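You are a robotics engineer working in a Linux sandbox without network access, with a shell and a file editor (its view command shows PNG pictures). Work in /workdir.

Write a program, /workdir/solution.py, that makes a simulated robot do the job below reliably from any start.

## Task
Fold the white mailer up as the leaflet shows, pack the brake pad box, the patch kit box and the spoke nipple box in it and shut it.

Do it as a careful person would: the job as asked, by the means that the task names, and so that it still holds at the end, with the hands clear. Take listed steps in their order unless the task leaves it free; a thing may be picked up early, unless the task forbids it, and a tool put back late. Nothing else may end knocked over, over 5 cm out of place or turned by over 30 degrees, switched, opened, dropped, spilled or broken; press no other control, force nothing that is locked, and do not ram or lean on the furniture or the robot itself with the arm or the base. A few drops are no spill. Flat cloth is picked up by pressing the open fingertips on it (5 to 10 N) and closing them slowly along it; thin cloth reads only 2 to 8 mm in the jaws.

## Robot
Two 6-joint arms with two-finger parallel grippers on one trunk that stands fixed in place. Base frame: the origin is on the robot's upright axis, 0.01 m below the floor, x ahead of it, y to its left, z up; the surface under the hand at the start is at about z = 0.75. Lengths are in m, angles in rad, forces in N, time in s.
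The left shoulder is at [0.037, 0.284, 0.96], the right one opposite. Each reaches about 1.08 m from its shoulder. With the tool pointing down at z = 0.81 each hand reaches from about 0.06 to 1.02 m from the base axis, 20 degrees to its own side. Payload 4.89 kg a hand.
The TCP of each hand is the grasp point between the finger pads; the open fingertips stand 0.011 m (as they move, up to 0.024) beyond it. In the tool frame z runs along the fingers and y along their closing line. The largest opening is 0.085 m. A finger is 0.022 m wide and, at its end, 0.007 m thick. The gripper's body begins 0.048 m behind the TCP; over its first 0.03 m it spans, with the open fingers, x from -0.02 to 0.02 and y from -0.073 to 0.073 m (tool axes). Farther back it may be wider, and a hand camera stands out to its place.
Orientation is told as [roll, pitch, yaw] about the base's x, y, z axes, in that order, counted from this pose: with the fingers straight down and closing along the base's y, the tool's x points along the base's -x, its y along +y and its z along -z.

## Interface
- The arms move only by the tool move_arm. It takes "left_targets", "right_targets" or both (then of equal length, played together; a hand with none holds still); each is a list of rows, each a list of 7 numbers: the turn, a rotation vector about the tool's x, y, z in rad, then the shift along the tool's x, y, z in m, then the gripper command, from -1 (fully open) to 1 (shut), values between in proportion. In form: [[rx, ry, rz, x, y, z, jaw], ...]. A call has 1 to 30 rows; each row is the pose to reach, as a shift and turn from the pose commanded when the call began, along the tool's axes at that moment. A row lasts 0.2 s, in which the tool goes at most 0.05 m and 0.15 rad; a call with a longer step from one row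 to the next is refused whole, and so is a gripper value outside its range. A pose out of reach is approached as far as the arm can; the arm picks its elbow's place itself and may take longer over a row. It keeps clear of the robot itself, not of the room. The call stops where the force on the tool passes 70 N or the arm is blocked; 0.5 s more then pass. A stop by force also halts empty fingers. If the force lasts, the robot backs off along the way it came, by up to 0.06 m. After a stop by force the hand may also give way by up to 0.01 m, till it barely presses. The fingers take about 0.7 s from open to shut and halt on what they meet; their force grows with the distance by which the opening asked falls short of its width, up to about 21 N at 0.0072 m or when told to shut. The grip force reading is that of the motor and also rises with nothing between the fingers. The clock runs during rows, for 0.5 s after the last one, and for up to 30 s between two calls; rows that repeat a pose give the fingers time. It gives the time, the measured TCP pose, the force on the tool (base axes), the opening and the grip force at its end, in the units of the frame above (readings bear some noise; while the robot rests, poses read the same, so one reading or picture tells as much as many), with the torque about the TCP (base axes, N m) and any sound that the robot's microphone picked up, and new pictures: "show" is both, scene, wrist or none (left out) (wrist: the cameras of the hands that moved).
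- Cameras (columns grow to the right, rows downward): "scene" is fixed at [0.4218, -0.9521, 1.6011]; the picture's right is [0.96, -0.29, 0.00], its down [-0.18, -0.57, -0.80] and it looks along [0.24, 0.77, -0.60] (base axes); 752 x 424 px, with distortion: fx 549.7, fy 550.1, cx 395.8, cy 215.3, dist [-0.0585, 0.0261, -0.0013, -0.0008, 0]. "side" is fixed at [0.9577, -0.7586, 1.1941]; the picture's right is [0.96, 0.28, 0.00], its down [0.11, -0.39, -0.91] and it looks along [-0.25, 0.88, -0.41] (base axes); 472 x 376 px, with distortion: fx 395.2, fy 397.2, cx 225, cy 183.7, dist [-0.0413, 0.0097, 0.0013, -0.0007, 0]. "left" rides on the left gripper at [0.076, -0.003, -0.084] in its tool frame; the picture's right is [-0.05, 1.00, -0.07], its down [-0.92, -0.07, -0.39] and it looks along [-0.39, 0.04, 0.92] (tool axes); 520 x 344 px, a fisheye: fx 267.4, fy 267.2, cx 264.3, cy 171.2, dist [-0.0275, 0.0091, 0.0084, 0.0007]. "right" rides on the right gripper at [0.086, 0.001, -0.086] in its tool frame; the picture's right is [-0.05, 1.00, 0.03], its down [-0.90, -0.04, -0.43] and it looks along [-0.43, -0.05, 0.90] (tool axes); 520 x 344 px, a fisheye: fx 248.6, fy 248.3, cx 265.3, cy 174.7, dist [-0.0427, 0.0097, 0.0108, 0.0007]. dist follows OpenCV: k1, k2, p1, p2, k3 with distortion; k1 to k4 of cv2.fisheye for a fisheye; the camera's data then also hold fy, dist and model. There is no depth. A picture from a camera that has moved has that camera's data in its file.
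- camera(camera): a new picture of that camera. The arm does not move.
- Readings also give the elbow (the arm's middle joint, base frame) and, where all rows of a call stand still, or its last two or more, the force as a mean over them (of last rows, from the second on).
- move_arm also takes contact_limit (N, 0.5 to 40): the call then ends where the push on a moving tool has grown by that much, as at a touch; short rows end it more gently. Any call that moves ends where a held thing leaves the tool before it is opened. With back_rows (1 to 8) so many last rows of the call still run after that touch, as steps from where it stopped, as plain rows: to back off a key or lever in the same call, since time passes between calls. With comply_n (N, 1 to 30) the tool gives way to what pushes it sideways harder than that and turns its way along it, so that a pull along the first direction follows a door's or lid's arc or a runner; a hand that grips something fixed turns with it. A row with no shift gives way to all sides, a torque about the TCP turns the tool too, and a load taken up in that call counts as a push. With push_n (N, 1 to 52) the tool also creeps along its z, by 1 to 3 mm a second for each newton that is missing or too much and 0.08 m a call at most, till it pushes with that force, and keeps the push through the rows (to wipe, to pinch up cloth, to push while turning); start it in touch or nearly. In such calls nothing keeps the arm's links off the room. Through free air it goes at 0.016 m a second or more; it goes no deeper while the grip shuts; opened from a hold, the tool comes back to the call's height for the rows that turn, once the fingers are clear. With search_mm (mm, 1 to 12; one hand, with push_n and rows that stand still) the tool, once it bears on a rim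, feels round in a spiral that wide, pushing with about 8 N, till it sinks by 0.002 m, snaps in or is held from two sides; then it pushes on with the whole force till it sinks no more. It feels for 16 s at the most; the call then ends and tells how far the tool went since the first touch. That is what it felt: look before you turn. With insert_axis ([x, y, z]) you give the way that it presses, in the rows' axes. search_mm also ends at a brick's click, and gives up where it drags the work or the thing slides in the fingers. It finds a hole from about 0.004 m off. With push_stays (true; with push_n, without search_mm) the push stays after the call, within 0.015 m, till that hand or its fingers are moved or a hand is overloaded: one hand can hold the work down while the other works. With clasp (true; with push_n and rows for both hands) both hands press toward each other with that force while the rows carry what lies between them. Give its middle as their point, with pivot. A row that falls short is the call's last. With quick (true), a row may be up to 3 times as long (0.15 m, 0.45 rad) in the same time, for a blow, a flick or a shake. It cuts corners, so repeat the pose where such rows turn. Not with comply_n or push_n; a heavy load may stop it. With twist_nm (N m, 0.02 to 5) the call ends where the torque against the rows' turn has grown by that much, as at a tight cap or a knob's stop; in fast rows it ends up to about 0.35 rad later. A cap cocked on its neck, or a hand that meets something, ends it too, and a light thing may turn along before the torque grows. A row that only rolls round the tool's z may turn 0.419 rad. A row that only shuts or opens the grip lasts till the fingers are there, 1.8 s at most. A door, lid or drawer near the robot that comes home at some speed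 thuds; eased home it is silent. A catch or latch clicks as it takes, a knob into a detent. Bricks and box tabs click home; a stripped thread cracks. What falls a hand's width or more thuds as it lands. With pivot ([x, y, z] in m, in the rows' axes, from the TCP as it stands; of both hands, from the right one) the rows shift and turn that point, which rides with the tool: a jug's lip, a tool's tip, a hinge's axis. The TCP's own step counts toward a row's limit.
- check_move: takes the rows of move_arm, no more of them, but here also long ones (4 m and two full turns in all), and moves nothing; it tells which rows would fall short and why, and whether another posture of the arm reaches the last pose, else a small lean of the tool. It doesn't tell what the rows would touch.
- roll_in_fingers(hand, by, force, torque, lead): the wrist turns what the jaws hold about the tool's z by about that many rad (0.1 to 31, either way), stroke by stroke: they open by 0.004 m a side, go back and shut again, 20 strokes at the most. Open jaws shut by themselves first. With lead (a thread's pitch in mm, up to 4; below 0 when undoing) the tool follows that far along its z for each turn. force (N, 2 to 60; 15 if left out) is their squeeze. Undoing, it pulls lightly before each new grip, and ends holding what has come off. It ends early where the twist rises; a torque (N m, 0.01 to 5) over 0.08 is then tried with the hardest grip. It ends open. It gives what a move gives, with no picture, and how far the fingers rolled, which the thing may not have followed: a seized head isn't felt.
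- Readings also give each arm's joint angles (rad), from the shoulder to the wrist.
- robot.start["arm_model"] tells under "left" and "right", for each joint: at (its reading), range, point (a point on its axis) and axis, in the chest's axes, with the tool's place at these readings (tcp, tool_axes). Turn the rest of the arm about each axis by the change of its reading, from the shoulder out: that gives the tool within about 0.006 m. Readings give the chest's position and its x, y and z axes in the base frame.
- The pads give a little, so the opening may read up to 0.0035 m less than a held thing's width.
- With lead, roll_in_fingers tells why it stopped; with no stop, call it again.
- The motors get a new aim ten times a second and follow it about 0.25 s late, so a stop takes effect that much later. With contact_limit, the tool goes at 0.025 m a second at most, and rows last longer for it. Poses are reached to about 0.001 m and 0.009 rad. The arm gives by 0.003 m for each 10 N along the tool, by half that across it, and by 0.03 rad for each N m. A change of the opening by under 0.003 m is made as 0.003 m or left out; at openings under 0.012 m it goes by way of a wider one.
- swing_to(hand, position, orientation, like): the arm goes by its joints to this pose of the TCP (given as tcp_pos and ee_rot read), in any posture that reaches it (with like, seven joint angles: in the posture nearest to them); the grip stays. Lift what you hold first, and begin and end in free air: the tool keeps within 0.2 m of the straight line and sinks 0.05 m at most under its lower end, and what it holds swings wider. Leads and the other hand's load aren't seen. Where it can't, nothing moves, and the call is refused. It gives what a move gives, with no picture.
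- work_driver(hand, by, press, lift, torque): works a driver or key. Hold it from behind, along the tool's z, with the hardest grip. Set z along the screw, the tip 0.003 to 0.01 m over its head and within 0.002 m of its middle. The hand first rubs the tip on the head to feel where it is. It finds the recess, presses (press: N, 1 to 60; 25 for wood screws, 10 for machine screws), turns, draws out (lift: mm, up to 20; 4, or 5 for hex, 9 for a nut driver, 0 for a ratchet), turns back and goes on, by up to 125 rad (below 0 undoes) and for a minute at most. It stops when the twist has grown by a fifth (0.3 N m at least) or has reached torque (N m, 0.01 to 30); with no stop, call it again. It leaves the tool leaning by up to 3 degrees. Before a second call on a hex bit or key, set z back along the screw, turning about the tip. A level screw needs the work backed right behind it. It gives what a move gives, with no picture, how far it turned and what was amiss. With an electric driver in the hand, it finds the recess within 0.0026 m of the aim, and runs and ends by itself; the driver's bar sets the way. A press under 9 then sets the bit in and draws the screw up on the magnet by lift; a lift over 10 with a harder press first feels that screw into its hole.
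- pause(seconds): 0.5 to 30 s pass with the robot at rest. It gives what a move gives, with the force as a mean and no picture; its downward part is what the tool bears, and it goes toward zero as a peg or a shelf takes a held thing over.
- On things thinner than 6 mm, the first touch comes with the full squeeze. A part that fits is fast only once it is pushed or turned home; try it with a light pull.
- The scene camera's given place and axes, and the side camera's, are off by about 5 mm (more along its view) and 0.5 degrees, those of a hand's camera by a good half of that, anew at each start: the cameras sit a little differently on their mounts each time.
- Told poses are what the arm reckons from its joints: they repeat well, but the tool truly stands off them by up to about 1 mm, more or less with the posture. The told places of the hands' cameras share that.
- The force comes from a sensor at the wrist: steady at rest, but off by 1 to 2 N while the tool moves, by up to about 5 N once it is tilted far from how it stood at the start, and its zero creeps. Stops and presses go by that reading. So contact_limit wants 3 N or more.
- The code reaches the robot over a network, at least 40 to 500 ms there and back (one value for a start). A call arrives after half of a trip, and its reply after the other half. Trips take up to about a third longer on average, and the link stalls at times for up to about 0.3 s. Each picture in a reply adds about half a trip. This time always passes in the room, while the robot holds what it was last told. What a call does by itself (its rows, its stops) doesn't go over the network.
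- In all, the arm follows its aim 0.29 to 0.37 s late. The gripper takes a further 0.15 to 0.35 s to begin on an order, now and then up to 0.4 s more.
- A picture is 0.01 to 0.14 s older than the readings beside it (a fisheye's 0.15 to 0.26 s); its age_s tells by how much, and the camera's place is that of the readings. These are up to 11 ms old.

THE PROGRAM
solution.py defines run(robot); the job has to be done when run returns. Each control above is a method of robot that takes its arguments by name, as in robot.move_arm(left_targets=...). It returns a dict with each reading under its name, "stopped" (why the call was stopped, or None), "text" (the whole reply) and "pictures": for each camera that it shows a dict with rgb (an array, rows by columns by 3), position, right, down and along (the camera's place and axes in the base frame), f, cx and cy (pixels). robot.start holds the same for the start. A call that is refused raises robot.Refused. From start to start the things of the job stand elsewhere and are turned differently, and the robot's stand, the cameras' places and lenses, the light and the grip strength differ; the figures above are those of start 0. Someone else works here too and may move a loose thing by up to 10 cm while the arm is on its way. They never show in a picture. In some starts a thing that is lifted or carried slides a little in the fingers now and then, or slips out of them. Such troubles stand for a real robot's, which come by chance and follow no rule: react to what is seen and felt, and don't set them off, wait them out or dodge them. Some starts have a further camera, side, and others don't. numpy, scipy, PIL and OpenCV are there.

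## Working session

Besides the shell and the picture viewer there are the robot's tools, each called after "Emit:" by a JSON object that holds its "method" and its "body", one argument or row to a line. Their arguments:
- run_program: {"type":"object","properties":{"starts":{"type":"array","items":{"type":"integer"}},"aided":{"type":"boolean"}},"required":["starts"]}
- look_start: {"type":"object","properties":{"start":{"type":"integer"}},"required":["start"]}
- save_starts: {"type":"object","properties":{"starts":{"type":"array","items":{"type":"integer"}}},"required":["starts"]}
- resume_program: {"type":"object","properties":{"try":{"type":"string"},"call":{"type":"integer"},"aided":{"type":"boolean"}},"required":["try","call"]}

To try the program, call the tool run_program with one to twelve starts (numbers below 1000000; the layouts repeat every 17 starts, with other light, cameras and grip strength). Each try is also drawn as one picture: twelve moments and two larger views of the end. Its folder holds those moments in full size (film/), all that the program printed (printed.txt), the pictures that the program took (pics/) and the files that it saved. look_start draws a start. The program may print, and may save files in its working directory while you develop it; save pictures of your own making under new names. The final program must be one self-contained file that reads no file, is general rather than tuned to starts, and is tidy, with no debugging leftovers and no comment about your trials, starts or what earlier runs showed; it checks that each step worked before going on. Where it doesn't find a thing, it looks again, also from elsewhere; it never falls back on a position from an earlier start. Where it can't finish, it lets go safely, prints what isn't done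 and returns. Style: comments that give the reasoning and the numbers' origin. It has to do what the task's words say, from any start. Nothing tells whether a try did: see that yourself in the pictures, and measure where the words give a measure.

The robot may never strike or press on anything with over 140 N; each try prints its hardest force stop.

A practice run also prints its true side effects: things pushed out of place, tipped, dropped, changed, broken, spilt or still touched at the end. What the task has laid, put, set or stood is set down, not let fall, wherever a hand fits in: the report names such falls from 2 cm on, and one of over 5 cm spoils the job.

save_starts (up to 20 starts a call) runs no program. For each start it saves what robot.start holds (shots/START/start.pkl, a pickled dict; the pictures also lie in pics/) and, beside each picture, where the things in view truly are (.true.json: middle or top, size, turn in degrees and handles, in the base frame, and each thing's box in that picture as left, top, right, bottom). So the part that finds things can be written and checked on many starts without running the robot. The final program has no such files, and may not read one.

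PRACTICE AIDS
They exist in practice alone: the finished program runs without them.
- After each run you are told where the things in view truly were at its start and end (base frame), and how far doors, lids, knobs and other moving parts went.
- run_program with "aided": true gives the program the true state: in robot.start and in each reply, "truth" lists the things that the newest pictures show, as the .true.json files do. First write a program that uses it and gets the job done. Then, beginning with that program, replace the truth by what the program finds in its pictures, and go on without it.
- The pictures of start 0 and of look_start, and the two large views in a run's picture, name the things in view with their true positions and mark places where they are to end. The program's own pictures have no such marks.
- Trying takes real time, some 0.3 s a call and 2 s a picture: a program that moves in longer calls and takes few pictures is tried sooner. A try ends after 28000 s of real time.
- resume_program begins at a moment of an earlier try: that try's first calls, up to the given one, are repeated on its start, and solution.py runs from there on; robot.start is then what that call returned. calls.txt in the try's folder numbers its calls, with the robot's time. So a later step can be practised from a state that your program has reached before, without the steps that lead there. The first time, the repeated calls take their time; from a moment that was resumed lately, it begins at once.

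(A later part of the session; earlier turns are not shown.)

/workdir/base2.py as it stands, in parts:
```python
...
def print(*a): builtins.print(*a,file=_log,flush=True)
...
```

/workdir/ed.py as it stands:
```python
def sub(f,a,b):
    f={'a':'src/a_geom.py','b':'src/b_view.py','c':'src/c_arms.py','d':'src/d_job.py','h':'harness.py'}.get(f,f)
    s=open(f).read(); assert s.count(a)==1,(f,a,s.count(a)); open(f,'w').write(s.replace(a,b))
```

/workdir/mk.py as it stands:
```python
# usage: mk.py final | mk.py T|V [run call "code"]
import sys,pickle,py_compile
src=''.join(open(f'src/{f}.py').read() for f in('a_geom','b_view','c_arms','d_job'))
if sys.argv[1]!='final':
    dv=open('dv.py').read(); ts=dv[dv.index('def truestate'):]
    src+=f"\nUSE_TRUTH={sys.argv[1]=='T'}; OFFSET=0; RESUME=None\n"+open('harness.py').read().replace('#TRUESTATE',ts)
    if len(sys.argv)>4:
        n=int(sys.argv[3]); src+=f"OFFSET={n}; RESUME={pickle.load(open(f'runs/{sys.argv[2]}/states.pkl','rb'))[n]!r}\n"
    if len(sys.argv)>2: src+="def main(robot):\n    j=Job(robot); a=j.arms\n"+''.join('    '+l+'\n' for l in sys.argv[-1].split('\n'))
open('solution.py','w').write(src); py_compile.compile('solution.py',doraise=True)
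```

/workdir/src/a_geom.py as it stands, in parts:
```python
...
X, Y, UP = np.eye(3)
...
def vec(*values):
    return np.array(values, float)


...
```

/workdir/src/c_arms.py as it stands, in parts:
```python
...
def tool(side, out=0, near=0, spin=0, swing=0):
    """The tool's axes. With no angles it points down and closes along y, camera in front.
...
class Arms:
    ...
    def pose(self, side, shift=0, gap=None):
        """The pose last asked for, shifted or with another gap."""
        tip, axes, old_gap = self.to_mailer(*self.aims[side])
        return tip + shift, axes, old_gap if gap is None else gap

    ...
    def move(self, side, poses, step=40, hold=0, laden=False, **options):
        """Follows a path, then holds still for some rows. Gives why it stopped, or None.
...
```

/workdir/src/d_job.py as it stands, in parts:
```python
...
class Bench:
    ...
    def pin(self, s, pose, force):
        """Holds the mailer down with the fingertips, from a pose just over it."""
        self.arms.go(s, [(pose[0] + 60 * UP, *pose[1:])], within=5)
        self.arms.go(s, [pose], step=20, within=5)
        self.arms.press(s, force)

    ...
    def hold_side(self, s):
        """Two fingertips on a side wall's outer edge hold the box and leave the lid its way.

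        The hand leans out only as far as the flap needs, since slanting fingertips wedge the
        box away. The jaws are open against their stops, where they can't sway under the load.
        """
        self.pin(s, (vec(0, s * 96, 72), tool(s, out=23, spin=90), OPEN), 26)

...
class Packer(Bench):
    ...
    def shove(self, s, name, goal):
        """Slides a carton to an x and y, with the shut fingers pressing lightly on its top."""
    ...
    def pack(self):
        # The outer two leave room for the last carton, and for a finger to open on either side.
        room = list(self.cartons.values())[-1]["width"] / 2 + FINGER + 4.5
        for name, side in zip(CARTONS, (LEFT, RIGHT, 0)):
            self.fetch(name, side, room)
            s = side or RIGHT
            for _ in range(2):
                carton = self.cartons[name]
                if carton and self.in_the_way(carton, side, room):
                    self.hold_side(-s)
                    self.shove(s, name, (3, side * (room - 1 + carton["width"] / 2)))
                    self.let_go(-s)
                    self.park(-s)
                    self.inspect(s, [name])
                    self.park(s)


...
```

```bash
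cd /workdir && for r in 078_start488369 078_start898585; do n=$(grep -m1 "shove" runs/$r/log.txt | sed -E 's/^\[([0-9]+).*/\1/'); W=150 ./lg $r $((n-28)) $((n+10)) | grep -v -E "travel:[0-9]+ [lr]\[[^=]*$"; echo; done
```

```text
[253] squeeze:1265 l[-160.3 351.5 5. ] F[0.3 0.6 0.1] g43.2/0 
[256] squeeze:1265 l[-160.3 351.5 5. ] F[-0.1 0.5 -0.1] g43.2/0 
[259] squeeze:1265 l[-160.3 351.5 4.6] F[0.1 0.3 -0.6] g42.8/1 
[268] place:1308 l[3. -0.2 89.1] F[0.5 1.1 -1.1] g42.8/1 brake=[2 -1 96]-0/0 
[269] place:1312 l[3.7 49.1 96.1] F[-0.4 0.8 -0.3] g42.8/1 brake=[3 47 102]-0/20 
[270] place:1313 l[3.4 49.7 14.4] F[-0.3 1.6 -0.7] g42.8/0 brake=[2 47 20]-0/20 
[271] release:1321 l[3.3 49.2 14.7] F[-0.1 1.4 1. ] g49.5/0 brake=[2 49 13]1/0 
 LOOK 274 inspect:1235 0s q0.37 d[1.4 0.1 -0.1] ERR[0. 0. -0.] lT:91/94 lI:88/86 rT:89/93 rI:89/86
 SPOT 274 brake [0.4 49.2 1.4 85.5 42.4] ERR[-0.4 -0.1 0.8 -0.5 -0.6]
[276] pin:823 r[-0.9 -96.2 131.1] F[-0.2 0.3 -0.3] g85.3/0 
[277] pin:824 r[0.6 -96.6 73.1] F[-0.2 -0.2 -0.2] g85.3/0 Lid=-10 rW=-2 white=[3 2 3]3/0 brake=[2 50 13]4/0 
[278] pin:825 r[1.1 -96.2 67.5] F[-3.8 1.2 25.8] g86.5/1 white=[7 2 3]4/0 brake=[5 50 13]4/0 
[279] shove:1330 l[-0. 43.6 25.9] F[-0.1 1. 0.5] g0.0/18 
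[280] shove:1331 l[-0.1 43.8 22.6] F[0. 0.6 0.2] g0.0/18 TOUCH
[281] shove:1332 l[2.2 45.9 22.6] F[0. 0.1 1.1] g0.0/12 brake=[6 52 13]4/0 
 LOOK 286 inspect:1235 0s q0.37 d[6.3 1.8 3.3] ERR[0.1 0.1 0.1] Lid:-7/-10 lT:91/94 lI:88/86 rT:89/93 rI:89/86
 SPOT 286 brake [1.1 50.4 1.2 85.5 42.4] ERR[-0.3 0.9 0.9 -0.5 -0.6]

[241] squeeze:1265 l[-30.7 329.9 5.3] F[-0.4 0.4 -0.3] g43.3/1 
[244] squeeze:1265 l[-30.7 329.9 5.3] F[-0.2 0.4 -0.2] g43.3/0 
[247] squeeze:1265 l[-30.7 329.9 5.2] F[-0.1 0.4 -0.7] g42.8/3 
[256] place:1308 l[3.4 1. 90.2] F[-0.6 0.3 -0.6] g42.8/3 brake=[2 0 94]0/0 
[257] place:1312 l[4.1 47.3 96.1] F[-0.6 -0. -1.6] g42.8/3 brake=[3 46 99]0/20 
[258] place:1313 l[4.2 47.5 14.5] F[-0.9 0.4 -0.4] g42.8/3 brake=[3 46 18]0/19 TOUCH
[259] release:1321 l[4. 47.1 14.6] F[-0.5 0.1 0. ] g49.6/0 brake=[3 48 11]-1/0 
 LOOK 262 inspect:1235 0s q0.42 d[0. -0.8 0.3] ERR[0.5 -0.1 -0. ] lT:89/93 lI:89/86 rT:89/93 rI:90/86
 SPOT 262 brake [4. 47.4 -0.6 85.1 42.1] ERR[0.8 -1.7 0.4 -0.9 -0.9]
[264] pin:823 r[-0.1 -95.9 131.7] F[0.4 -1.4 -0.3] g85.3/0 
[265] pin:824 r[0. -96.2 72.6] F[0. -1.9 0.3] g85.3/0 B=90 Lid=-10 rW=-2 white=[2 -1 2]3/0 brake=[4 47 11]2/0 
[266] pin:825 r[-0.3 -95.2 67.4] F[-7.9 -2.2 25.7] g85.5/4 
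[267] shove:1330 l[4. 41.8 25.5] F[-0.3 0.3 0.4] g0.0/77 
[268] shove:1331 l[3.6 41.7 20.2] F[-0.3 0.1 0.5] g0.0/76 TOUCH
[269] shove:1332 l[3.1 44.3 20.1] F[0.1 -0.5 1.9] g0.0/85 
[270] travel:631 l[3.5 44.3 129.3] F[-0.3 -0. 0.2] g84.8/0 white=[4 -1 2]3/0 brake=[4 49 11]2/0 
 LOOK 274 inspect:1235 0s q0.41 d[4.4 -0.9 2.9] ERR[0.9 0.4 -0.1] Lid:-5/-10 lT:89/93 lI:89/86 rT:89/93 rI:90/86
 SPOT 274 brake [3.9 48.9 -0.5 85.1 42.1] ERR[1.7 0.1 0.4 -0.9 -0.9]
```

View /workdir/runs/078_start898585/film.png

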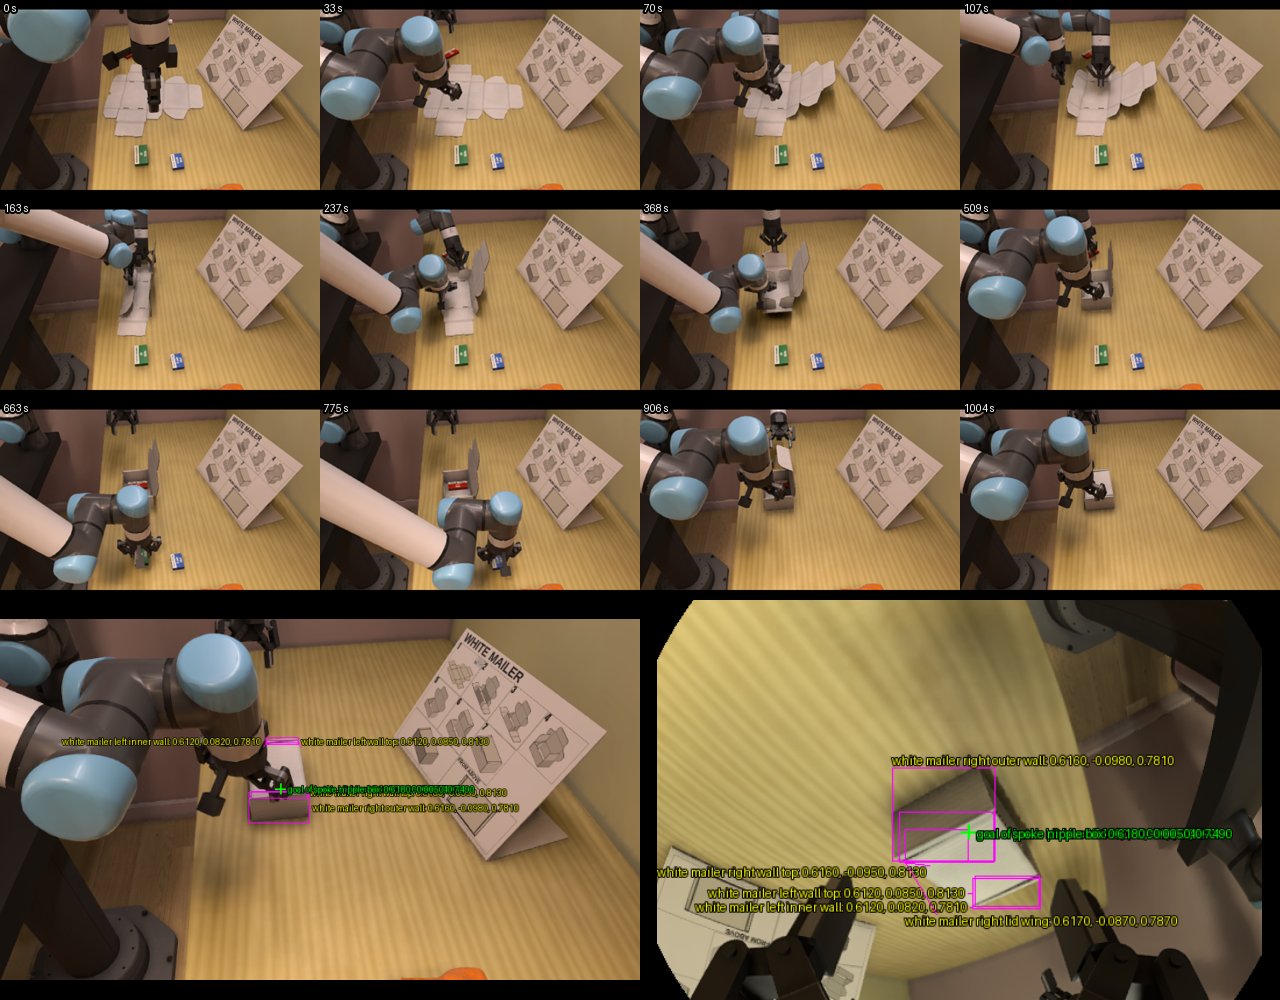

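```bash
cd /workdir && python3 - <<'EOF'
from ed import sub
sub('d','''                    self.hold_side(-s)
                    self.shove(''','''                    # Shut fingers on the side wall, to the front of the wing that is still flat.
                    self.pin(-s, (vec(-20, -s * 96, 72), tool(-s, out=23, spin=90), 0), 26)
                    self.shove(''')
import cv2,glob,numpy as np
ims=[]
for d in sorted(glob.glob('runs/078_*')):
    f=sorted(glob.glob(d+'/film/*'))[0]; im=cv2.imread(f); h,w=im.shape[:2]
    ims.append(cv2.resize(im[:int(h*.75),int(w*.55):],(338,318),interpolation=cv2.INTER_CUBIC))
print(f,h,w)
cv2.imwrite('v.png',np.vstack([np.hstack(ims[i:i+4]) for i in (0,4,8)]))
EOF
python3 mk.py V 078_start488369 275 "j.pack()"
```

```text
runs/078_start907896/film/00_0s.png 400 640
```

View /workdir/v.png

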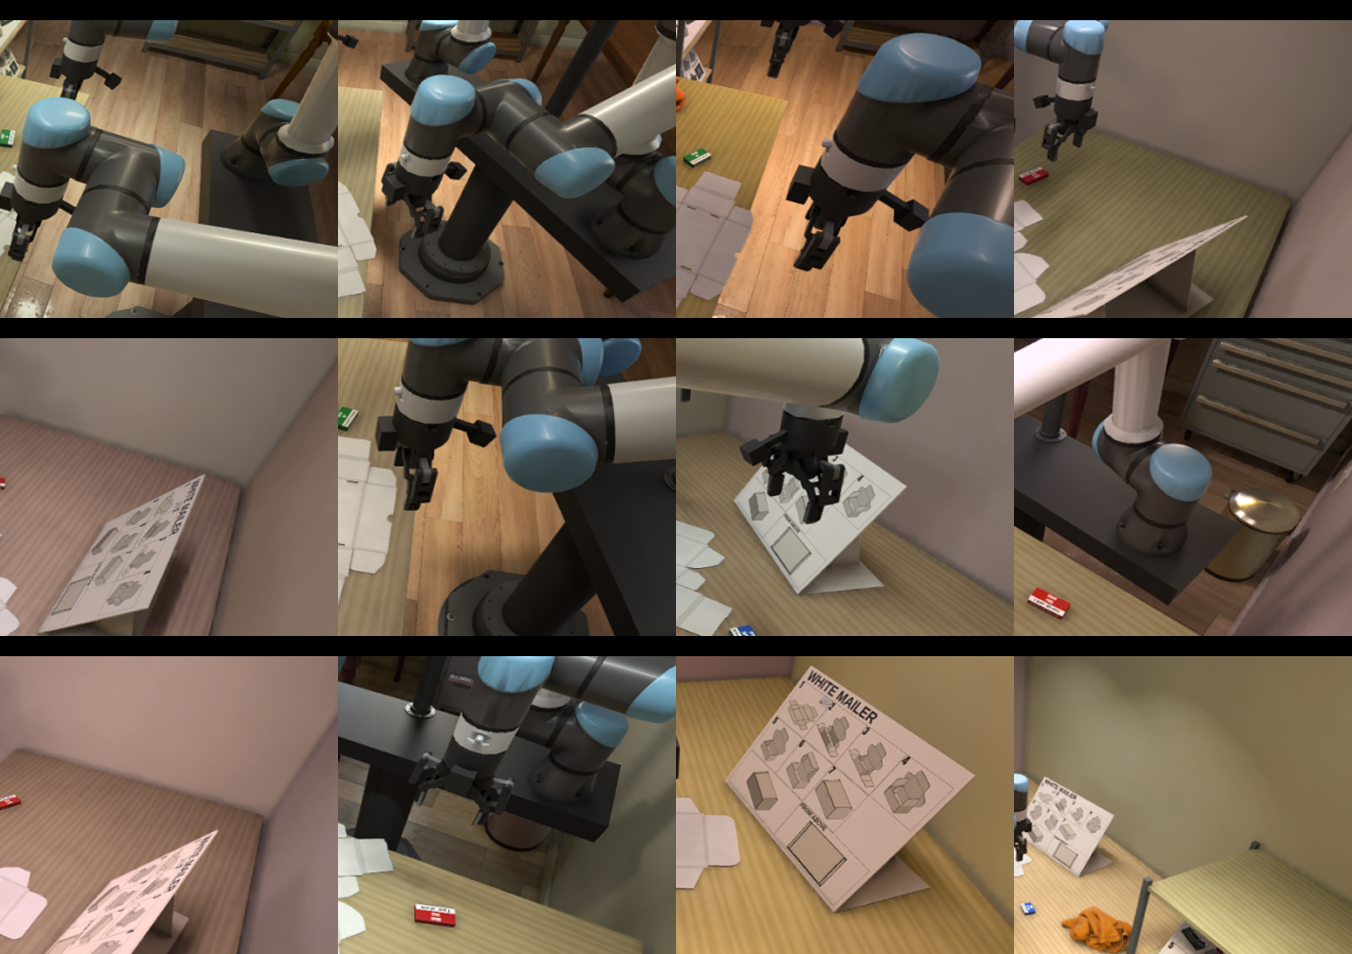

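Emit:
{"method": "resume_program", "body": {
  "try": "078_start488369",
  "call": 275,
  "aided": true
}}

```text
start 488369: the program ran to its end; ended at 782 s after 124 calls; force stops 0; side effects: none; picture: runs/079_start488369/film.png
truly, at the start (base frame, m): white mailer middle [0.377, 0.022, 0.742], turned -54.0 degrees; brake pad box middle [0.361, 0.431, 0.749], turned -29.0 degrees; white mailer inside top [0.38, 0.024, 0.744], turned -54.0 degrees; patch kit box middle [0.435, -0.257, 0.749], turned -90.0 degrees; spoke nipple box middle [0.528, -0.222, 0.749], turned -95.0 degrees; white mailer right inner wall middle [0.492, -0.138, 0.742], turned to 0.0 degrees (shut 90.0, open 0.0); white mailer right wall top middle [0.472, -0.109, 0.742], turned to 0.0 degrees (shut 90.0, open 0.0); white mailer right outer wall middle [0.451, -0.08, 0.742], turned to -0.0 degrees (shut 90.0, open 0.0); white mailer right back ear middle [0.515, -0.02, 0.742], turned to 0.0 degrees (shut 90.0, open 0.0); white mailer tuck flap middle [0.588, 0.174, 0.742], turned to -0.0 degrees (shut 90.0, open 0.0); white mailer right front ear middle [0.373, -0.123, 0.742], turned to -0.0 degrees (shut 90.0, open 0.0); white mailer left lid wing middle [0.458, 0.211, 0.742], turned to 0.0 degrees (shut 90.0, open 0.0); white mailer right lid wing middle [0.582, 0.039, 0.742], turned to 0.0 degrees (shut 90.0, open 0.0); white mailer lid middle [0.52, 0.125, 0.742], turned to -0.0 degrees (shut 90.0, open 0.0); orange t-shirt middle [0.664, -0.486, 0.771], its own corners (two of the hem, then the upper outer ends) [[0.586, -0.468, 0.742], [0.654, -0.515, 0.745], [0.655, -0.572, 0.742], [0.606, -0.399, 0.742]], the middle of its top edge [0.763, -0.507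, 0.75], 18% lying open; mailer leaflet middle [0.832, 0.045, 0.873], turned -102.0 degrees
truly, at the end (base frame, m): white mailer middle [0.529, 0.08, 0.742], turned -90.0 degrees; brake pad box middle [0.53, 0.132, 0.752], turned 1.0 degrees; white mailer inside top [0.533, 0.08, 0.744], turned -90.0 degrees; patch kit box middle [0.532, 0.026, 0.752], turned 180.0 degrees; spoke nipple box middle [0.531, 0.08, 0.752], turned 180.0 degrees; white mailer left lid wing middle [0.592, 0.187, 0.862], turned to 1.4 degrees (shut 90.0, open 0.0); white mailer right lid wing middle [0.593, -0.025, 0.862], turned to -0.0 degrees (shut 90.0, open 0.0); white mailer left wall top middle [0.528, 0.171, 0.807], turned to 93.6 degrees (shut 90.0, open 0.0); white mailer right wall top middle [0.529, -0.01, 0.807], turned to 92.1 degrees (shut 90.0, open 0.0); white mailer right front ear middle [0.497, -0.01, 0.773], turned to 89.5 degrees (shut 90.0, open 0.0); white mailer left front ear middle [0.497, 0.171, 0.773], turned to 89.5 degrees (shut 90.0, open 0.0); white mailer left outer wall middle [0.528, 0.174, 0.775], turned to 89.6 degrees (shut 90.0, open 0.0); white mailer right outer wall middle [0.529, -0.013, 0.775], turned to 89.6 degrees (shut 90.0, open 0.0); white mailer right inner wall middle [0.529, -0.006, 0.775], turned to 87.2 degrees (shut 90.0, open 0.0); white mailer left inner wall middle [0.528, 0.167, 0.775], turned to 85.8 degrees (shut 90.0, open 0.0); white mailer left back ear middle [0.56, 0.171, 0.774], turned to 89.5 degrees (shut 90.0, open 0.0)
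truly, parts that move: white mailer right inner wall turns from 90 (shut) to 0 (open) degrees: 0 at the start, 0 to 100.8 on the way, 87.2 at the end; white mailer right wall top turns from 90 (shut) to 0 (open) degrees: 0 at the start, -0.7 to 98.9 on the way, 92.1 at the end; white mailer right outer wall turns from 90 (shut) to 0 (open) degrees: -0 at the start, -4.8 to 90.4 on the way, 89.6 at the end; white mailer right back ear turns from 90 (shut) to 0 (open) degrees: 0 at the start, -14.7 to 156.2 on the way, 89.5 at the end; white mailer tuck flap turns from 90 (shut) to 0 (open) degrees: -0 at the start, -0 to -0 on the way, -0 at the end; white mailer right front ear turns from 90 (shut) to 0 (open) degrees: -0 at the start, -13 to 160.8 on the way, 89.5 at the end; white mailer left lid wing turns from 90 (shut) to 0 (open) degrees: 0 at the start, -0.3 to 11.3 on the way, 1.4 at the end; white mailer right lid wing turns from 90 (shut) to 0 (open) degrees: 0 at the start, 0 to 0 on the way, -0 at the end
```

```bash
cd /workdir && W=140 ./lg 079_start488369 275 288
```

```text
[276] pin:823 r[-20.3 -96.4 131.6] F[-0.4 0.3 -0.4] g0.0/17 F=90 B=89 Lid=-7 rfE=90 rbE=90 rO=90 rT=93 rI=86 
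[277] pin:824 r[-20.4 -96.4 72.3] F[0. 0. -0.2] g0.0/16 lT=94 
[278] pin:825 r[-18.9 -95.5 67.3] F[-3.2 -0.4 25.5] g0.0/12 
[279] shove:1330 l[-0.2 43.9 25.5] F[0.5 1. 0.7] g0.0/19 lfE=90 lbE=90 lO=90 lI=86 
[280] shove:1331 l[-0.8 43.3 23. ] F[0.3 0.5 0.1] g0.0/18 TOUCH
[281] shove:1332 l[2.7 46. 22.9] F[-0.1 0.5 -0.4] g0.0/18 white=[2 0 3]-0/0 
[282] travel:631 l[2.9 46.4 132.3] F[0.6 0.4 -0.3] g85.3/0 
[283] travel:631 r[-20.6 -113.1 110. ] F[-0.2 0.6 -0.9] g0.0/16 
[284] travel:631 r[-40.5 -200.5 190.1] F[-0.7 0.6 -0.8] g85.3/0 
[285] travel:631 l[0.4 0.3 150.2] F[-0.3 0.4 -0.7] g85.3/0 
 LOOK 286 inspect:1235 0s q0.37 d[0.8 -0.6 -0.1] ERR[0.3 0.2 0.1] lT:91/94 lI:88/86 rT:89/93 rI:89/86
 SPOT 286 brake [0.6 49.4 1.3 85.5 42.4] ERR[-0.3 0.6 0.5 -0.5 -0.6]
[287] travel:631 l[-40.1 199.7 190.2] F[1.3 -1.8 -0.6] g85.3/0 
[288] pin:823 r[-20.7 -96.2 131.5] F[-0.4 -0.1 -0.4] g0.0/18 
```

```bash
cd /workdir && python3 - <<'EOF'
from ed import sub
sub('d','''        arms.move(s, [arms.pose(s, vec(goal[0] - x, goal[1] - y, 0))], step=3, hold=1)
''','''        down = -0.8 * UP        # some 2 N, since the hand has eased off after the touch
        arms.move(s, [arms.pose(s, down), arms.pose(s, down + (goal[0] - x, goal[1] - y, 0))], step=3, hold=1)
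''')
EOF
python3 mk.py V 078_start488369 275 "
for goal in ((3,53),(-3,40),(3,52)):
    j.pin(-1, (vec(-20, -96, 72), tool(-1, out=23, spin=90), 0), 26); j.shove(1,'brake pad box',goal); j.let_go(-1); j.park(-1); j.inspect(1,['brake pad box'])
n='patch kit box'; j.park(1); j.shove(-1,n,j.clearing(-1,n)); j.spot(-1,[n])"
```

```text
(no output)
```

Emit:
{"method": "resume_program", "body": {
  "try": "078_start488369",
  "call": 275,
  "aided": true
}}

```text
start 488369: the program ran to its end; ended at 666 s after 39 calls; force stops 0; side effects: none; picture: runs/080_start488369/film.png
truly, at the start (base frame, m): white mailer middle [0.377, 0.022, 0.742], turned -54.0 degrees; brake pad box middle [0.361, 0.431, 0.749], turned -29.0 degrees; white mailer inside top [0.38, 0.024, 0.744], turned -54.0 degrees; patch kit box middle [0.435, -0.257, 0.749], turned -90.0 degrees; spoke nipple box middle [0.528, -0.222, 0.749], turned -95.0 degrees; white mailer right inner wall middle [0.492, -0.138, 0.742], turned to 0.0 degrees (shut 90.0, open 0.0); white mailer right wall top middle [0.472, -0.109, 0.742], turned to 0.0 degrees (shut 90.0, open 0.0); white mailer right outer wall middle [0.451, -0.08, 0.742], turned to -0.0 degrees (shut 90.0, open 0.0); white mailer right back ear middle [0.515, -0.02, 0.742], turned to 0.0 degrees (shut 90.0, open 0.0); white mailer tuck flap middle [0.588, 0.174, 0.742], turned to -0.0 degrees (shut 90.0, open 0.0); white mailer right front ear middle [0.373, -0.123, 0.742], turned to -0.0 degrees (shut 90.0, open 0.0); white mailer left lid wing middle [0.458, 0.211, 0.742], turned to 0.0 degrees (shut 90.0, open 0.0); white mailer right lid wing middle [0.582, 0.039, 0.742], turned to 0.0 degrees (shut 90.0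, open 0.0); white mailer lid middle [0.52, 0.125, 0.742], turned to -0.0 degrees (shut 90.0, open 0.0); orange t-shirt middle [0.664, -0.486, 0.771], its own corners (two of the hem, then the upper outer ends) [[0.586, -0.468, 0.742], [0.654, -0.515, 0.745], [0.655, -0.572, 0.742], [0.606, -0.399, 0.742]], the middle of its top edge [0.763, -0.507, 0.75], 18% lying open; mailer leaflet middle [0.832, 0.045, 0.873], turned -102.0 degrees
truly, at the end (base frame, m): white mailer middle [0.528, 0.079, 0.742], turned -90.0 degrees; brake pad box middle [0.53, 0.131, 0.752], turned 1.0 degrees; white mailer inside top [0.532, 0.079, 0.744], turned -90.0 degrees; patch kit box middle [0.416, -0.223, 0.749], turned -90.0 degrees; spoke nipple box middle [0.528, -0.222, 0.749], turned -95.0 degrees; white mailer left lid wing middle [0.591, 0.185, 0.862], turned to 1.4 degrees (shut 90.0, open 0.0); white mailer left wall top middle [0.528, 0.169, 0.807], turned to 93.6 degrees (shut 90.0, open 0.0); white mailer left outer wall middle [0.528, 0.173, 0.775], turned to 89.6 degrees (shut 90.0, open 0.0); white mailer left inner wall middle [0.528, 0.166, 0.775], turned to 85.8 degrees (shut 90.0, open 0.0); white mailer tuck flap middle [0.603, 0.079, 0.945], turned to -0.0 degrees (shut 90.0, open 0.0); white mailer lid middle [0.592, 0.079, 0.862], turned to -6.6 degrees (shut 90.0, open 0.0); white mailer right wall top middle [0.528, -0.011, 0.807], turned to 93.1 degrees (shut 90.0, open 0.0); white mailer right outer wall middle [0.528, -0.014, 0.775], turned to 89.6 degrees (shut 90.0, open 0.0); white mailer right inner wall middle [0.528, -0.007, 0.775], turned to 86.3 degrees (shut 90.0, open 0.0); white mailer front wall middle [0.472, 0.079, 0.774], turned to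 89.9 degrees (shut 90.0, open 0.0); white mailer right lid wing middle [0.592, -0.027, 0.862], turned to -0.0 degrees (shut 90.0, open 0.0)
truly, parts that move: white mailer right inner wall turns from 90 (shut) to 0 (open) degrees: 0 at the start, 0 to 86.3 on the way, 86.3 at the end; white mailer right wall top turns from 90 (shut) to 0 (open) degrees: 0 at the start, 0 to 93.1 on the way, 93.1 at the end; white mailer right outer wall turns from 90 (shut) to 0 (open) degrees: -0 at the start, -0 to 89.6 on the way, 89.6 at the end; white mailer right back ear turns from 90 (shut) to 0 (open) degrees: 0 at the start, 0 to 0 on the way, 0 at the end; white mailer tuck flap turns from 90 (shut) to 0 (open) degrees: -0 at the start, -0 to -0 on the way, -0 at the end; white mailer right front ear turns from 90 (shut) to 0 (open) degrees: -0 at the start, -0 to -0 on the way, -0 at the end; white mailer left lid wing turns from 90 (shut) to 0 (open) degrees: 0 at the start, 0 to 1.4 on the way, 1.4 at the end; white mailer right lid wing turns from 90 (shut) to 0 (open) degrees: 0 at the start, 0 to 0 on the way, -0 at the end
```

```bash
cd /workdir && W=140 ./lg 080_start488369 275 | grep -E "shove|SPOT"
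```

```text
[279] shove:1330 l[-0.3 43.5 25.8] F[0. 1. 0.6] g0.0/18 
[280] shove:1331 l[-0.1 44.1 22.6] F[-0.7 0.8 0.5] g0.0/18 TOUCH
[281] shove:1333 l[2.4 47.6 22.6] F[-0.8 -0.4 2.3] g0.0/12 brake=[5 53 13]1/0 
 SPOT 286 brake [3.2 53.2 0.8 85.5 42.4] ERR[0.3 0.8 0.1 -0.5 -0.6]
[290] shove:1330 l[3.9 46.5 26.9] F[-0.4 0.7 0.3] g0.0/18 
[291] shove:1331 l[3.4 47.1 22.7] F[-0.1 0. 0.3] g0.0/18 TOUCH
[292] shove:1333 l[-2.3 33.9 22.5] F[0.7 1.3 1.5] g0.0/12 brake=[-1 41 13]1/0 
 SPOT 297 brake [-2. 40.3 0.8 85.5 42.4] ERR[0.6 0.8 0. -0.5 -0.6]
[301] shove:1330 l[-2.4 34.2 25.4] F[-0.1 0.4 0.3] g0.0/13 
[302] shove:1331 l[-2.4 34.4 22.6] F[-0.1 0.3 0. ] g0.0/12 TOUCH
[303] shove:1333 l[2.7 45.9 22.6] F[-0.2 -0.3 2.2] g0.0/12 brake=[3 52 13]1/0 
 SPOT 308 brake [1.8 53. 1.2 85.5 42.4] ERR[0.1 0.1 0.4 -0.5 -0.6]
[310] shove:1330 r[-94.6 -329.7 24.4] F[0.2 -0. 0.4] g0.0/15 
[311] shove:1331 r[-94.2 -329.1 19.5] F[0.1 -0.4 1.2] g0.0/15 TOUCH
[312] shove:1333 r[-114. -294.8 19.4] F[0.3 -1.3 3. ] g0.0/12 patch=[-113 -301 10]90/0 
 SPOT 314 patch [-113.9 -300.1 -89.6 75.2 44.4] ERR[-0.7 0.7 0.6 -0.8 -0.6]
```

```bash
cd /workdir && cp -r src old/src_ctx11c && python3 mk.py V && python3 - <<'EOF'
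import random
random.seed(12); print([17*random.randrange(100,58000)+l for l in (0,3,4,7,15,0,3,4,7,15,13,8)])
EOF
```

```text
[530417, 301379, 734200, 591216, 744156, 391391, 160568, 426891, 13794, 419218, 539304, 307028]
```

Emit:
{"method": "run_program", "body": {
  "starts": [530417,301379,734200,591216,744156,391391,160568,426891,13794,419218,539304,307028],
  "aided": true
}}

```text
start 530417: the program ran to its end; ended at 977 s after 466 calls; force stops 0; side effects: none; picture: runs/081_start530417/film.png
truly, at the start (base frame, m): white mailer middle [0.609, 0.014, 0.751], turned -75.0 degrees; brake pad box middle [0.556, 0.347, 0.758], turned 41.0 degrees; white mailer inside top [0.613, 0.015, 0.753], turned -75.0 degrees; patch kit box middle [0.716, -0.285, 0.757], turned -100.0 degrees; spoke nipple box middle [0.855, -0.164, 0.758], turned -88.0 degrees; white mailer right inner wall middle [0.659, -0.176, 0.751], turned to 0.0 degrees (shut 90.0, open 0.0); white mailer right wall top middle [0.65, -0.142, 0.751], turned to 0.0 degrees (shut 90.0, open 0.0); white mailer right outer wall middle [0.641, -0.108, 0.751], turned to -0.0 degrees (shut 90.0, open 0.0); white mailer right front ear middle [0.553, -0.119, 0.751], turned to -0.0 degrees (shut 90.0, open 0.0); white mailer right back ear middle [0.723, -0.075, 0.751], turned to 0.0 degrees (shut 90.0, open 0.0); white mailer left inner wall middle [0.559, 0.205, 0.751], turned to 0.0 degrees (shut 90.0, open 0.0); white mailer left wall top middle [0.568, 0.171, 0.751], turned to 0.0 degrees (shut 90.0, open 0.0); white mailer left back ear middle [0.665, 0.148, 0.751], turned to 0.0 degrees (shut 90.0, open 0.0); white mailer left outer wall middle [0.577, 0.136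, 0.751], turned to -0.0 degrees (shut 90.0, open 0.0); white mailer left lid wing middle [0.753, 0.162, 0.751], turned to 0.0 degrees (shut 90.0, open 0.0); white mailer front wall middle [0.523, -0.008, 0.751], turned to -0.0 degrees (shut 90.0, open 0.0)
truly, at the end (base frame, m): white mailer middle [0.613, -0.005, 0.751], turned -90.0 degrees; brake pad box middle [0.613, 0.048, 0.761], turned 0.0 degrees; white mailer inside top [0.617, -0.005, 0.753], turned -90.0 degrees; patch kit box middle [0.616, -0.055, 0.76], turned 180.0 degrees; spoke nipple box middle [0.616, -0.005, 0.761], turned 180.0 degrees; white mailer left wall top middle [0.612, 0.085, 0.816], turned to 93.5 degrees (shut 90.0, open 0.0); white mailer right wall top middle [0.613, -0.096, 0.816], turned to 92.3 degrees (shut 90.0, open 0.0); white mailer left front ear middle [0.581, 0.085, 0.783], turned to 89.5 degrees (shut 90.0, open 0.0); white mailer left outer wall middle [0.612, 0.088, 0.784], turned to 89.6 degrees (shut 90.0, open 0.0); white mailer right front ear middle [0.581, -0.095, 0.783], turned to 89.5 degrees (shut 90.0, open 0.0); white mailer right outer wall middle [0.613, -0.099, 0.784], turned to 89.6 degrees (shut 90.0, open 0.0); white mailer left lid wing middle [0.614, 0.077, 0.79], turned to 89.2 degrees (shut 90.0, open 0.0); white mailer right lid wing middle [0.614, -0.087, 0.79], turned to 89.7 degrees (shut 90.0, open 0.0); white mailer left inner wall middle [0.612, 0.081, 0.784], turned to 85.8 degrees (shut 90.0, open 0.0); white mailer right inner wall middle [0.613, -0.092, 0.784], turned to 87.1 degrees (shut 90.0, open 0.0); white mailer left back ear middle [0.643, 0.085, 0.782], turned to 89.5 degrees (shut 90.0, open 0.0)
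truly, parts that move: white mailer right inner wall turns from 90 (shut) to 0 (open) degrees: 0 at the start, 0 to 109.3 on the way, 87.1 at the end; white mailer right wall top turns from 90 (shut) to 0 (open) degrees: 0 at the start, -0.7 to 99.3 on the way, 92.3 at the end; white mailer right outer wall turns from 90 (shut) to 0 (open) degrees: -0 at the start, -0.2 to 90.4 on the way, 89.6 at the end; white mailer right front ear turns from 90 (shut) to 0 (open) degrees: -0 at the start, -26.1 to 164 on the way, 89.5 at the end; white mailer right back ear turns from 90 (shut) to 0 (open) degrees: 0 at the start, -33.2 to 156.8 on the way, 89.5 at the end; white mailer left inner wall turns from 90 (shut) to 0 (open) degrees: 0 at the start, 0 to 109.4 on the way, 85.8 at the end; white mailer left wall top turns from 90 (shut) to 0 (open) degrees: 0 at the start, 0 to 99.2 on the way, 93.5 at the end; white mailer left back ear turns from 90 (shut) to 0 (open) degrees: 0 at the start, -33.2 to 155.3 on the way, 89.5 at the end
The mailer is folded, packed and shut.

start 301379: the program ran to its end; ended at 964 s after 459 calls; force stops 0; side effects: none; picture: runs/081_start301379/film.png
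truly, at the start (base frame, m): white mailer middle [0.581, 0.047, 0.738], turned -93.0 degrees; brake pad box middle [0.728, 0.329, 0.745], turned 144.0 degrees; white mailer inside top [0.585, 0.047, 0.74], turned -93.0 degrees; patch kit box middle [0.55, -0.242, 0.745], turned -144.0 degrees; spoke nipple box middle [0.624, -0.326, 0.745], turned -118.0 degrees; white mailer left front ear middle [0.499, 0.166, 0.738], turned to -0.0 degrees (shut 90.0, open 0.0); white mailer left wall top middle [0.588, 0.209, 0.738], turned to 0.0 degrees (shut 90.0, open 0.0); white mailer left outer wall middle [0.587, 0.173, 0.738], turned to -0.0 degrees (shut 90.0, open 0.0); white mailer left inner wall middle [0.59, 0.244, 0.738], turned to 0.0 degrees (shut 90.0, open 0.0); white mailer right inner wall middle [0.572, -0.15, 0.738], turned to 0.0 degrees (shut 90.0, open 0.0); white mailer front wall middle [0.492, 0.051, 0.738], turned to -0.0 degrees (shut 90.0, open 0.0); white mailer left back ear middle [0.674, 0.158, 0.738], turned to 0.0 degrees (shut 90.0, open 0.0); white mailer right wall top middle [0.573, -0.115, 0.738], turned to 0.0 degrees (shut 90.0, open 0.0); white mailer right outer wall middle [0.575, -0.079, 0.738], turned to -0.0 degrees (shut 90.0, open 0.0); white mailer right front ear middle [0.488, -0.064, 0.738], turned to -0.0 degrees (shut 90.0, open 0.0); white mailer back wall middle [0.67, 0.043, 0.738], turned to -0.0 degrees (shut 90.0, open 0.0)
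truly, at the end (base frame, m): white mailer middle [0.59, 0.045, 0.738], turned -89.0 degrees; brake pad box middle [0.591, 0.094, 0.748], turned -179.0 degrees; white mailer inside top [0.594, 0.045, 0.74], turned -89.0 degrees; patch kit box middle [0.595, -0.005, 0.748], turned -179.0 degrees; spoke nipple box middle [0.594, 0.046, 0.748], turned -179.0 degrees; white mailer left wall top middle [0.588, 0.135, 0.803], turned to 93.7 degrees (shut 90.0, open 0.0); white mailer right wall top middle [0.591, -0.045, 0.803], turned to 90.3 degrees (shut 90.0, open 0.0); white mailer right front ear middle [0.559, -0.046, 0.77], turned to 89.5 degrees (shut 90.0, open 0.0); white mailer left front ear middle [0.556, 0.135, 0.77], turned to 89.5 degrees (shut 90.0, open 0.0); white mailer left outer wall middle [0.588, 0.139, 0.771], turned to 89.6 degrees (shut 90.0, open 0.0); white mailer right outer wall middle [0.591, -0.048, 0.771], turned to 89.6 degrees (shut 90.0, open 0.0); white mailer left lid wing middle [0.589, 0.127, 0.777], turned to 89.1 degrees (shut 90.0, open 0.0); white mailer right lid wing middle [0.592, -0.037, 0.777], turned to 89.1 degrees (shut 90.0, open 0.0); white mailer left inner wall middle [0.588, 0.131, 0.771], turned to 85.6 degrees (shut 90.0, open 0.0); white mailer right inner wall middle [0.591, -0.041, 0.771], turned to 89.1 degrees (shut 90.0, open 0.0); white mailer left back ear middle [0.619, 0.136, 0.769], turned to 89.5 degrees (shut 90.0, open 0.0)
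truly, parts that move: white mailer left front ear turns from 90 (shut) to 0 (open) degrees: -0 at the start, -20.2 to 160.7 on the way, 89.5 at the end; white mailer left wall top turns from 90 (shut) to 0 (open) degrees: 0 at the start, 0 to 98.7 on the way, 93.7 at the end; white mailer left outer wall turns from 90 (shut) to 0 (open) degrees: -0 at the start, -0 to 90.4 on the way, 89.6 at the end; white mailer left inner wall turns from 90 (shut) to 0 (open) degrees: 0 at the start, 0 to 109.8 on the way, 85.6 at the end; white mailer right inner wall turns from 90 (shut) to 0 (open) degrees: 0 at the start, 0 to 109 on the way, 89.1 at the end; white mailer front wall turns from 90 (shut) to 0 (open) degrees: -0 at the start, -0 to 145.3 on the way, 89.2 at the end; white mailer left back ear turns from 90 (shut) to 0 (open) degrees: 0 at the start, -29.2 to 156.8 on the way, 89.5 at the end; white mailer right wall top turns from 90 (shut) to 0 (open) degrees: 0 at the start, -0.7 to 99 on the way, 90.3 at the end
The mailer is folded, packed and shut.

start 734200: the program ran to its end; ended at 898 s after 449 calls; force stops 0; side effects: none; picture: runs/081_start734200/film.png
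truly, at the start (base frame, m): white mailer middle [0.434, -0.068, 0.742], turned -108.0 degrees; brake pad box middle [0.454, 0.364, 0.748], turned -168.0 degrees; white mailer inside top [0.438, -0.069, 0.743], turned -108.0 degrees; patch kit box middle [0.438, -0.323, 0.748], turned -99.0 degrees; spoke nipple box middle [0.579, -0.305, 0.749], turned -84.0 degrees; white mailer left inner wall middle [0.496, 0.119, 0.742], turned to 0.0 degrees (shut 90.0, open 0.0); white mailer left wall top middle [0.485, 0.086, 0.742], turned to 0.0 degrees (shut 90.0, open 0.0); orange t-shirt middle [0.682, -0.563, 0.77], its own corners (two of the hem, then the upper outer ends) [[0.605, -0.542, 0.742], [0.671, -0.592, 0.745], [0.67, -0.649, 0.741], [0.628, -0.474, 0.741]], the middle of its top edge [0.781, -0.589, 0.749], 18% lying open; white mailer left back ear middle [0.553, 0.014, 0.742], turned to 0.0 degrees (shut 90.0, open 0.0); white mailer left outer wall middle [0.474, 0.052, 0.742], turned to -0.0 degrees (shut 90.0, open 0.0); white mailer left lid wing middle [0.635, -0.023, 0.742], turned to 0.0 degrees (shut 90.0, open 0.0); white mailer right lid wing middle [0.568, -0.224, 0.742], turned to 0.0 degrees (shut 90.0, open 0.0); white mailer left front ear middle [0.387, 0.069, 0.742], turned to -0.0 degrees (shut 90.0, open 0.0); white mailer right back ear middle [0.481, -0.204, 0.742], turned to 0.0 degrees (shut 90.0, open 0.0); white mailer right inner wall middle [0.371, -0.254, 0.742], turned to 0.0 degrees (shut 90.0, open 0.0); white mailer right wall top middle [0.383, -0.221, 0.742], turned to 0.0 degrees (shut 90.0, open 0.0)
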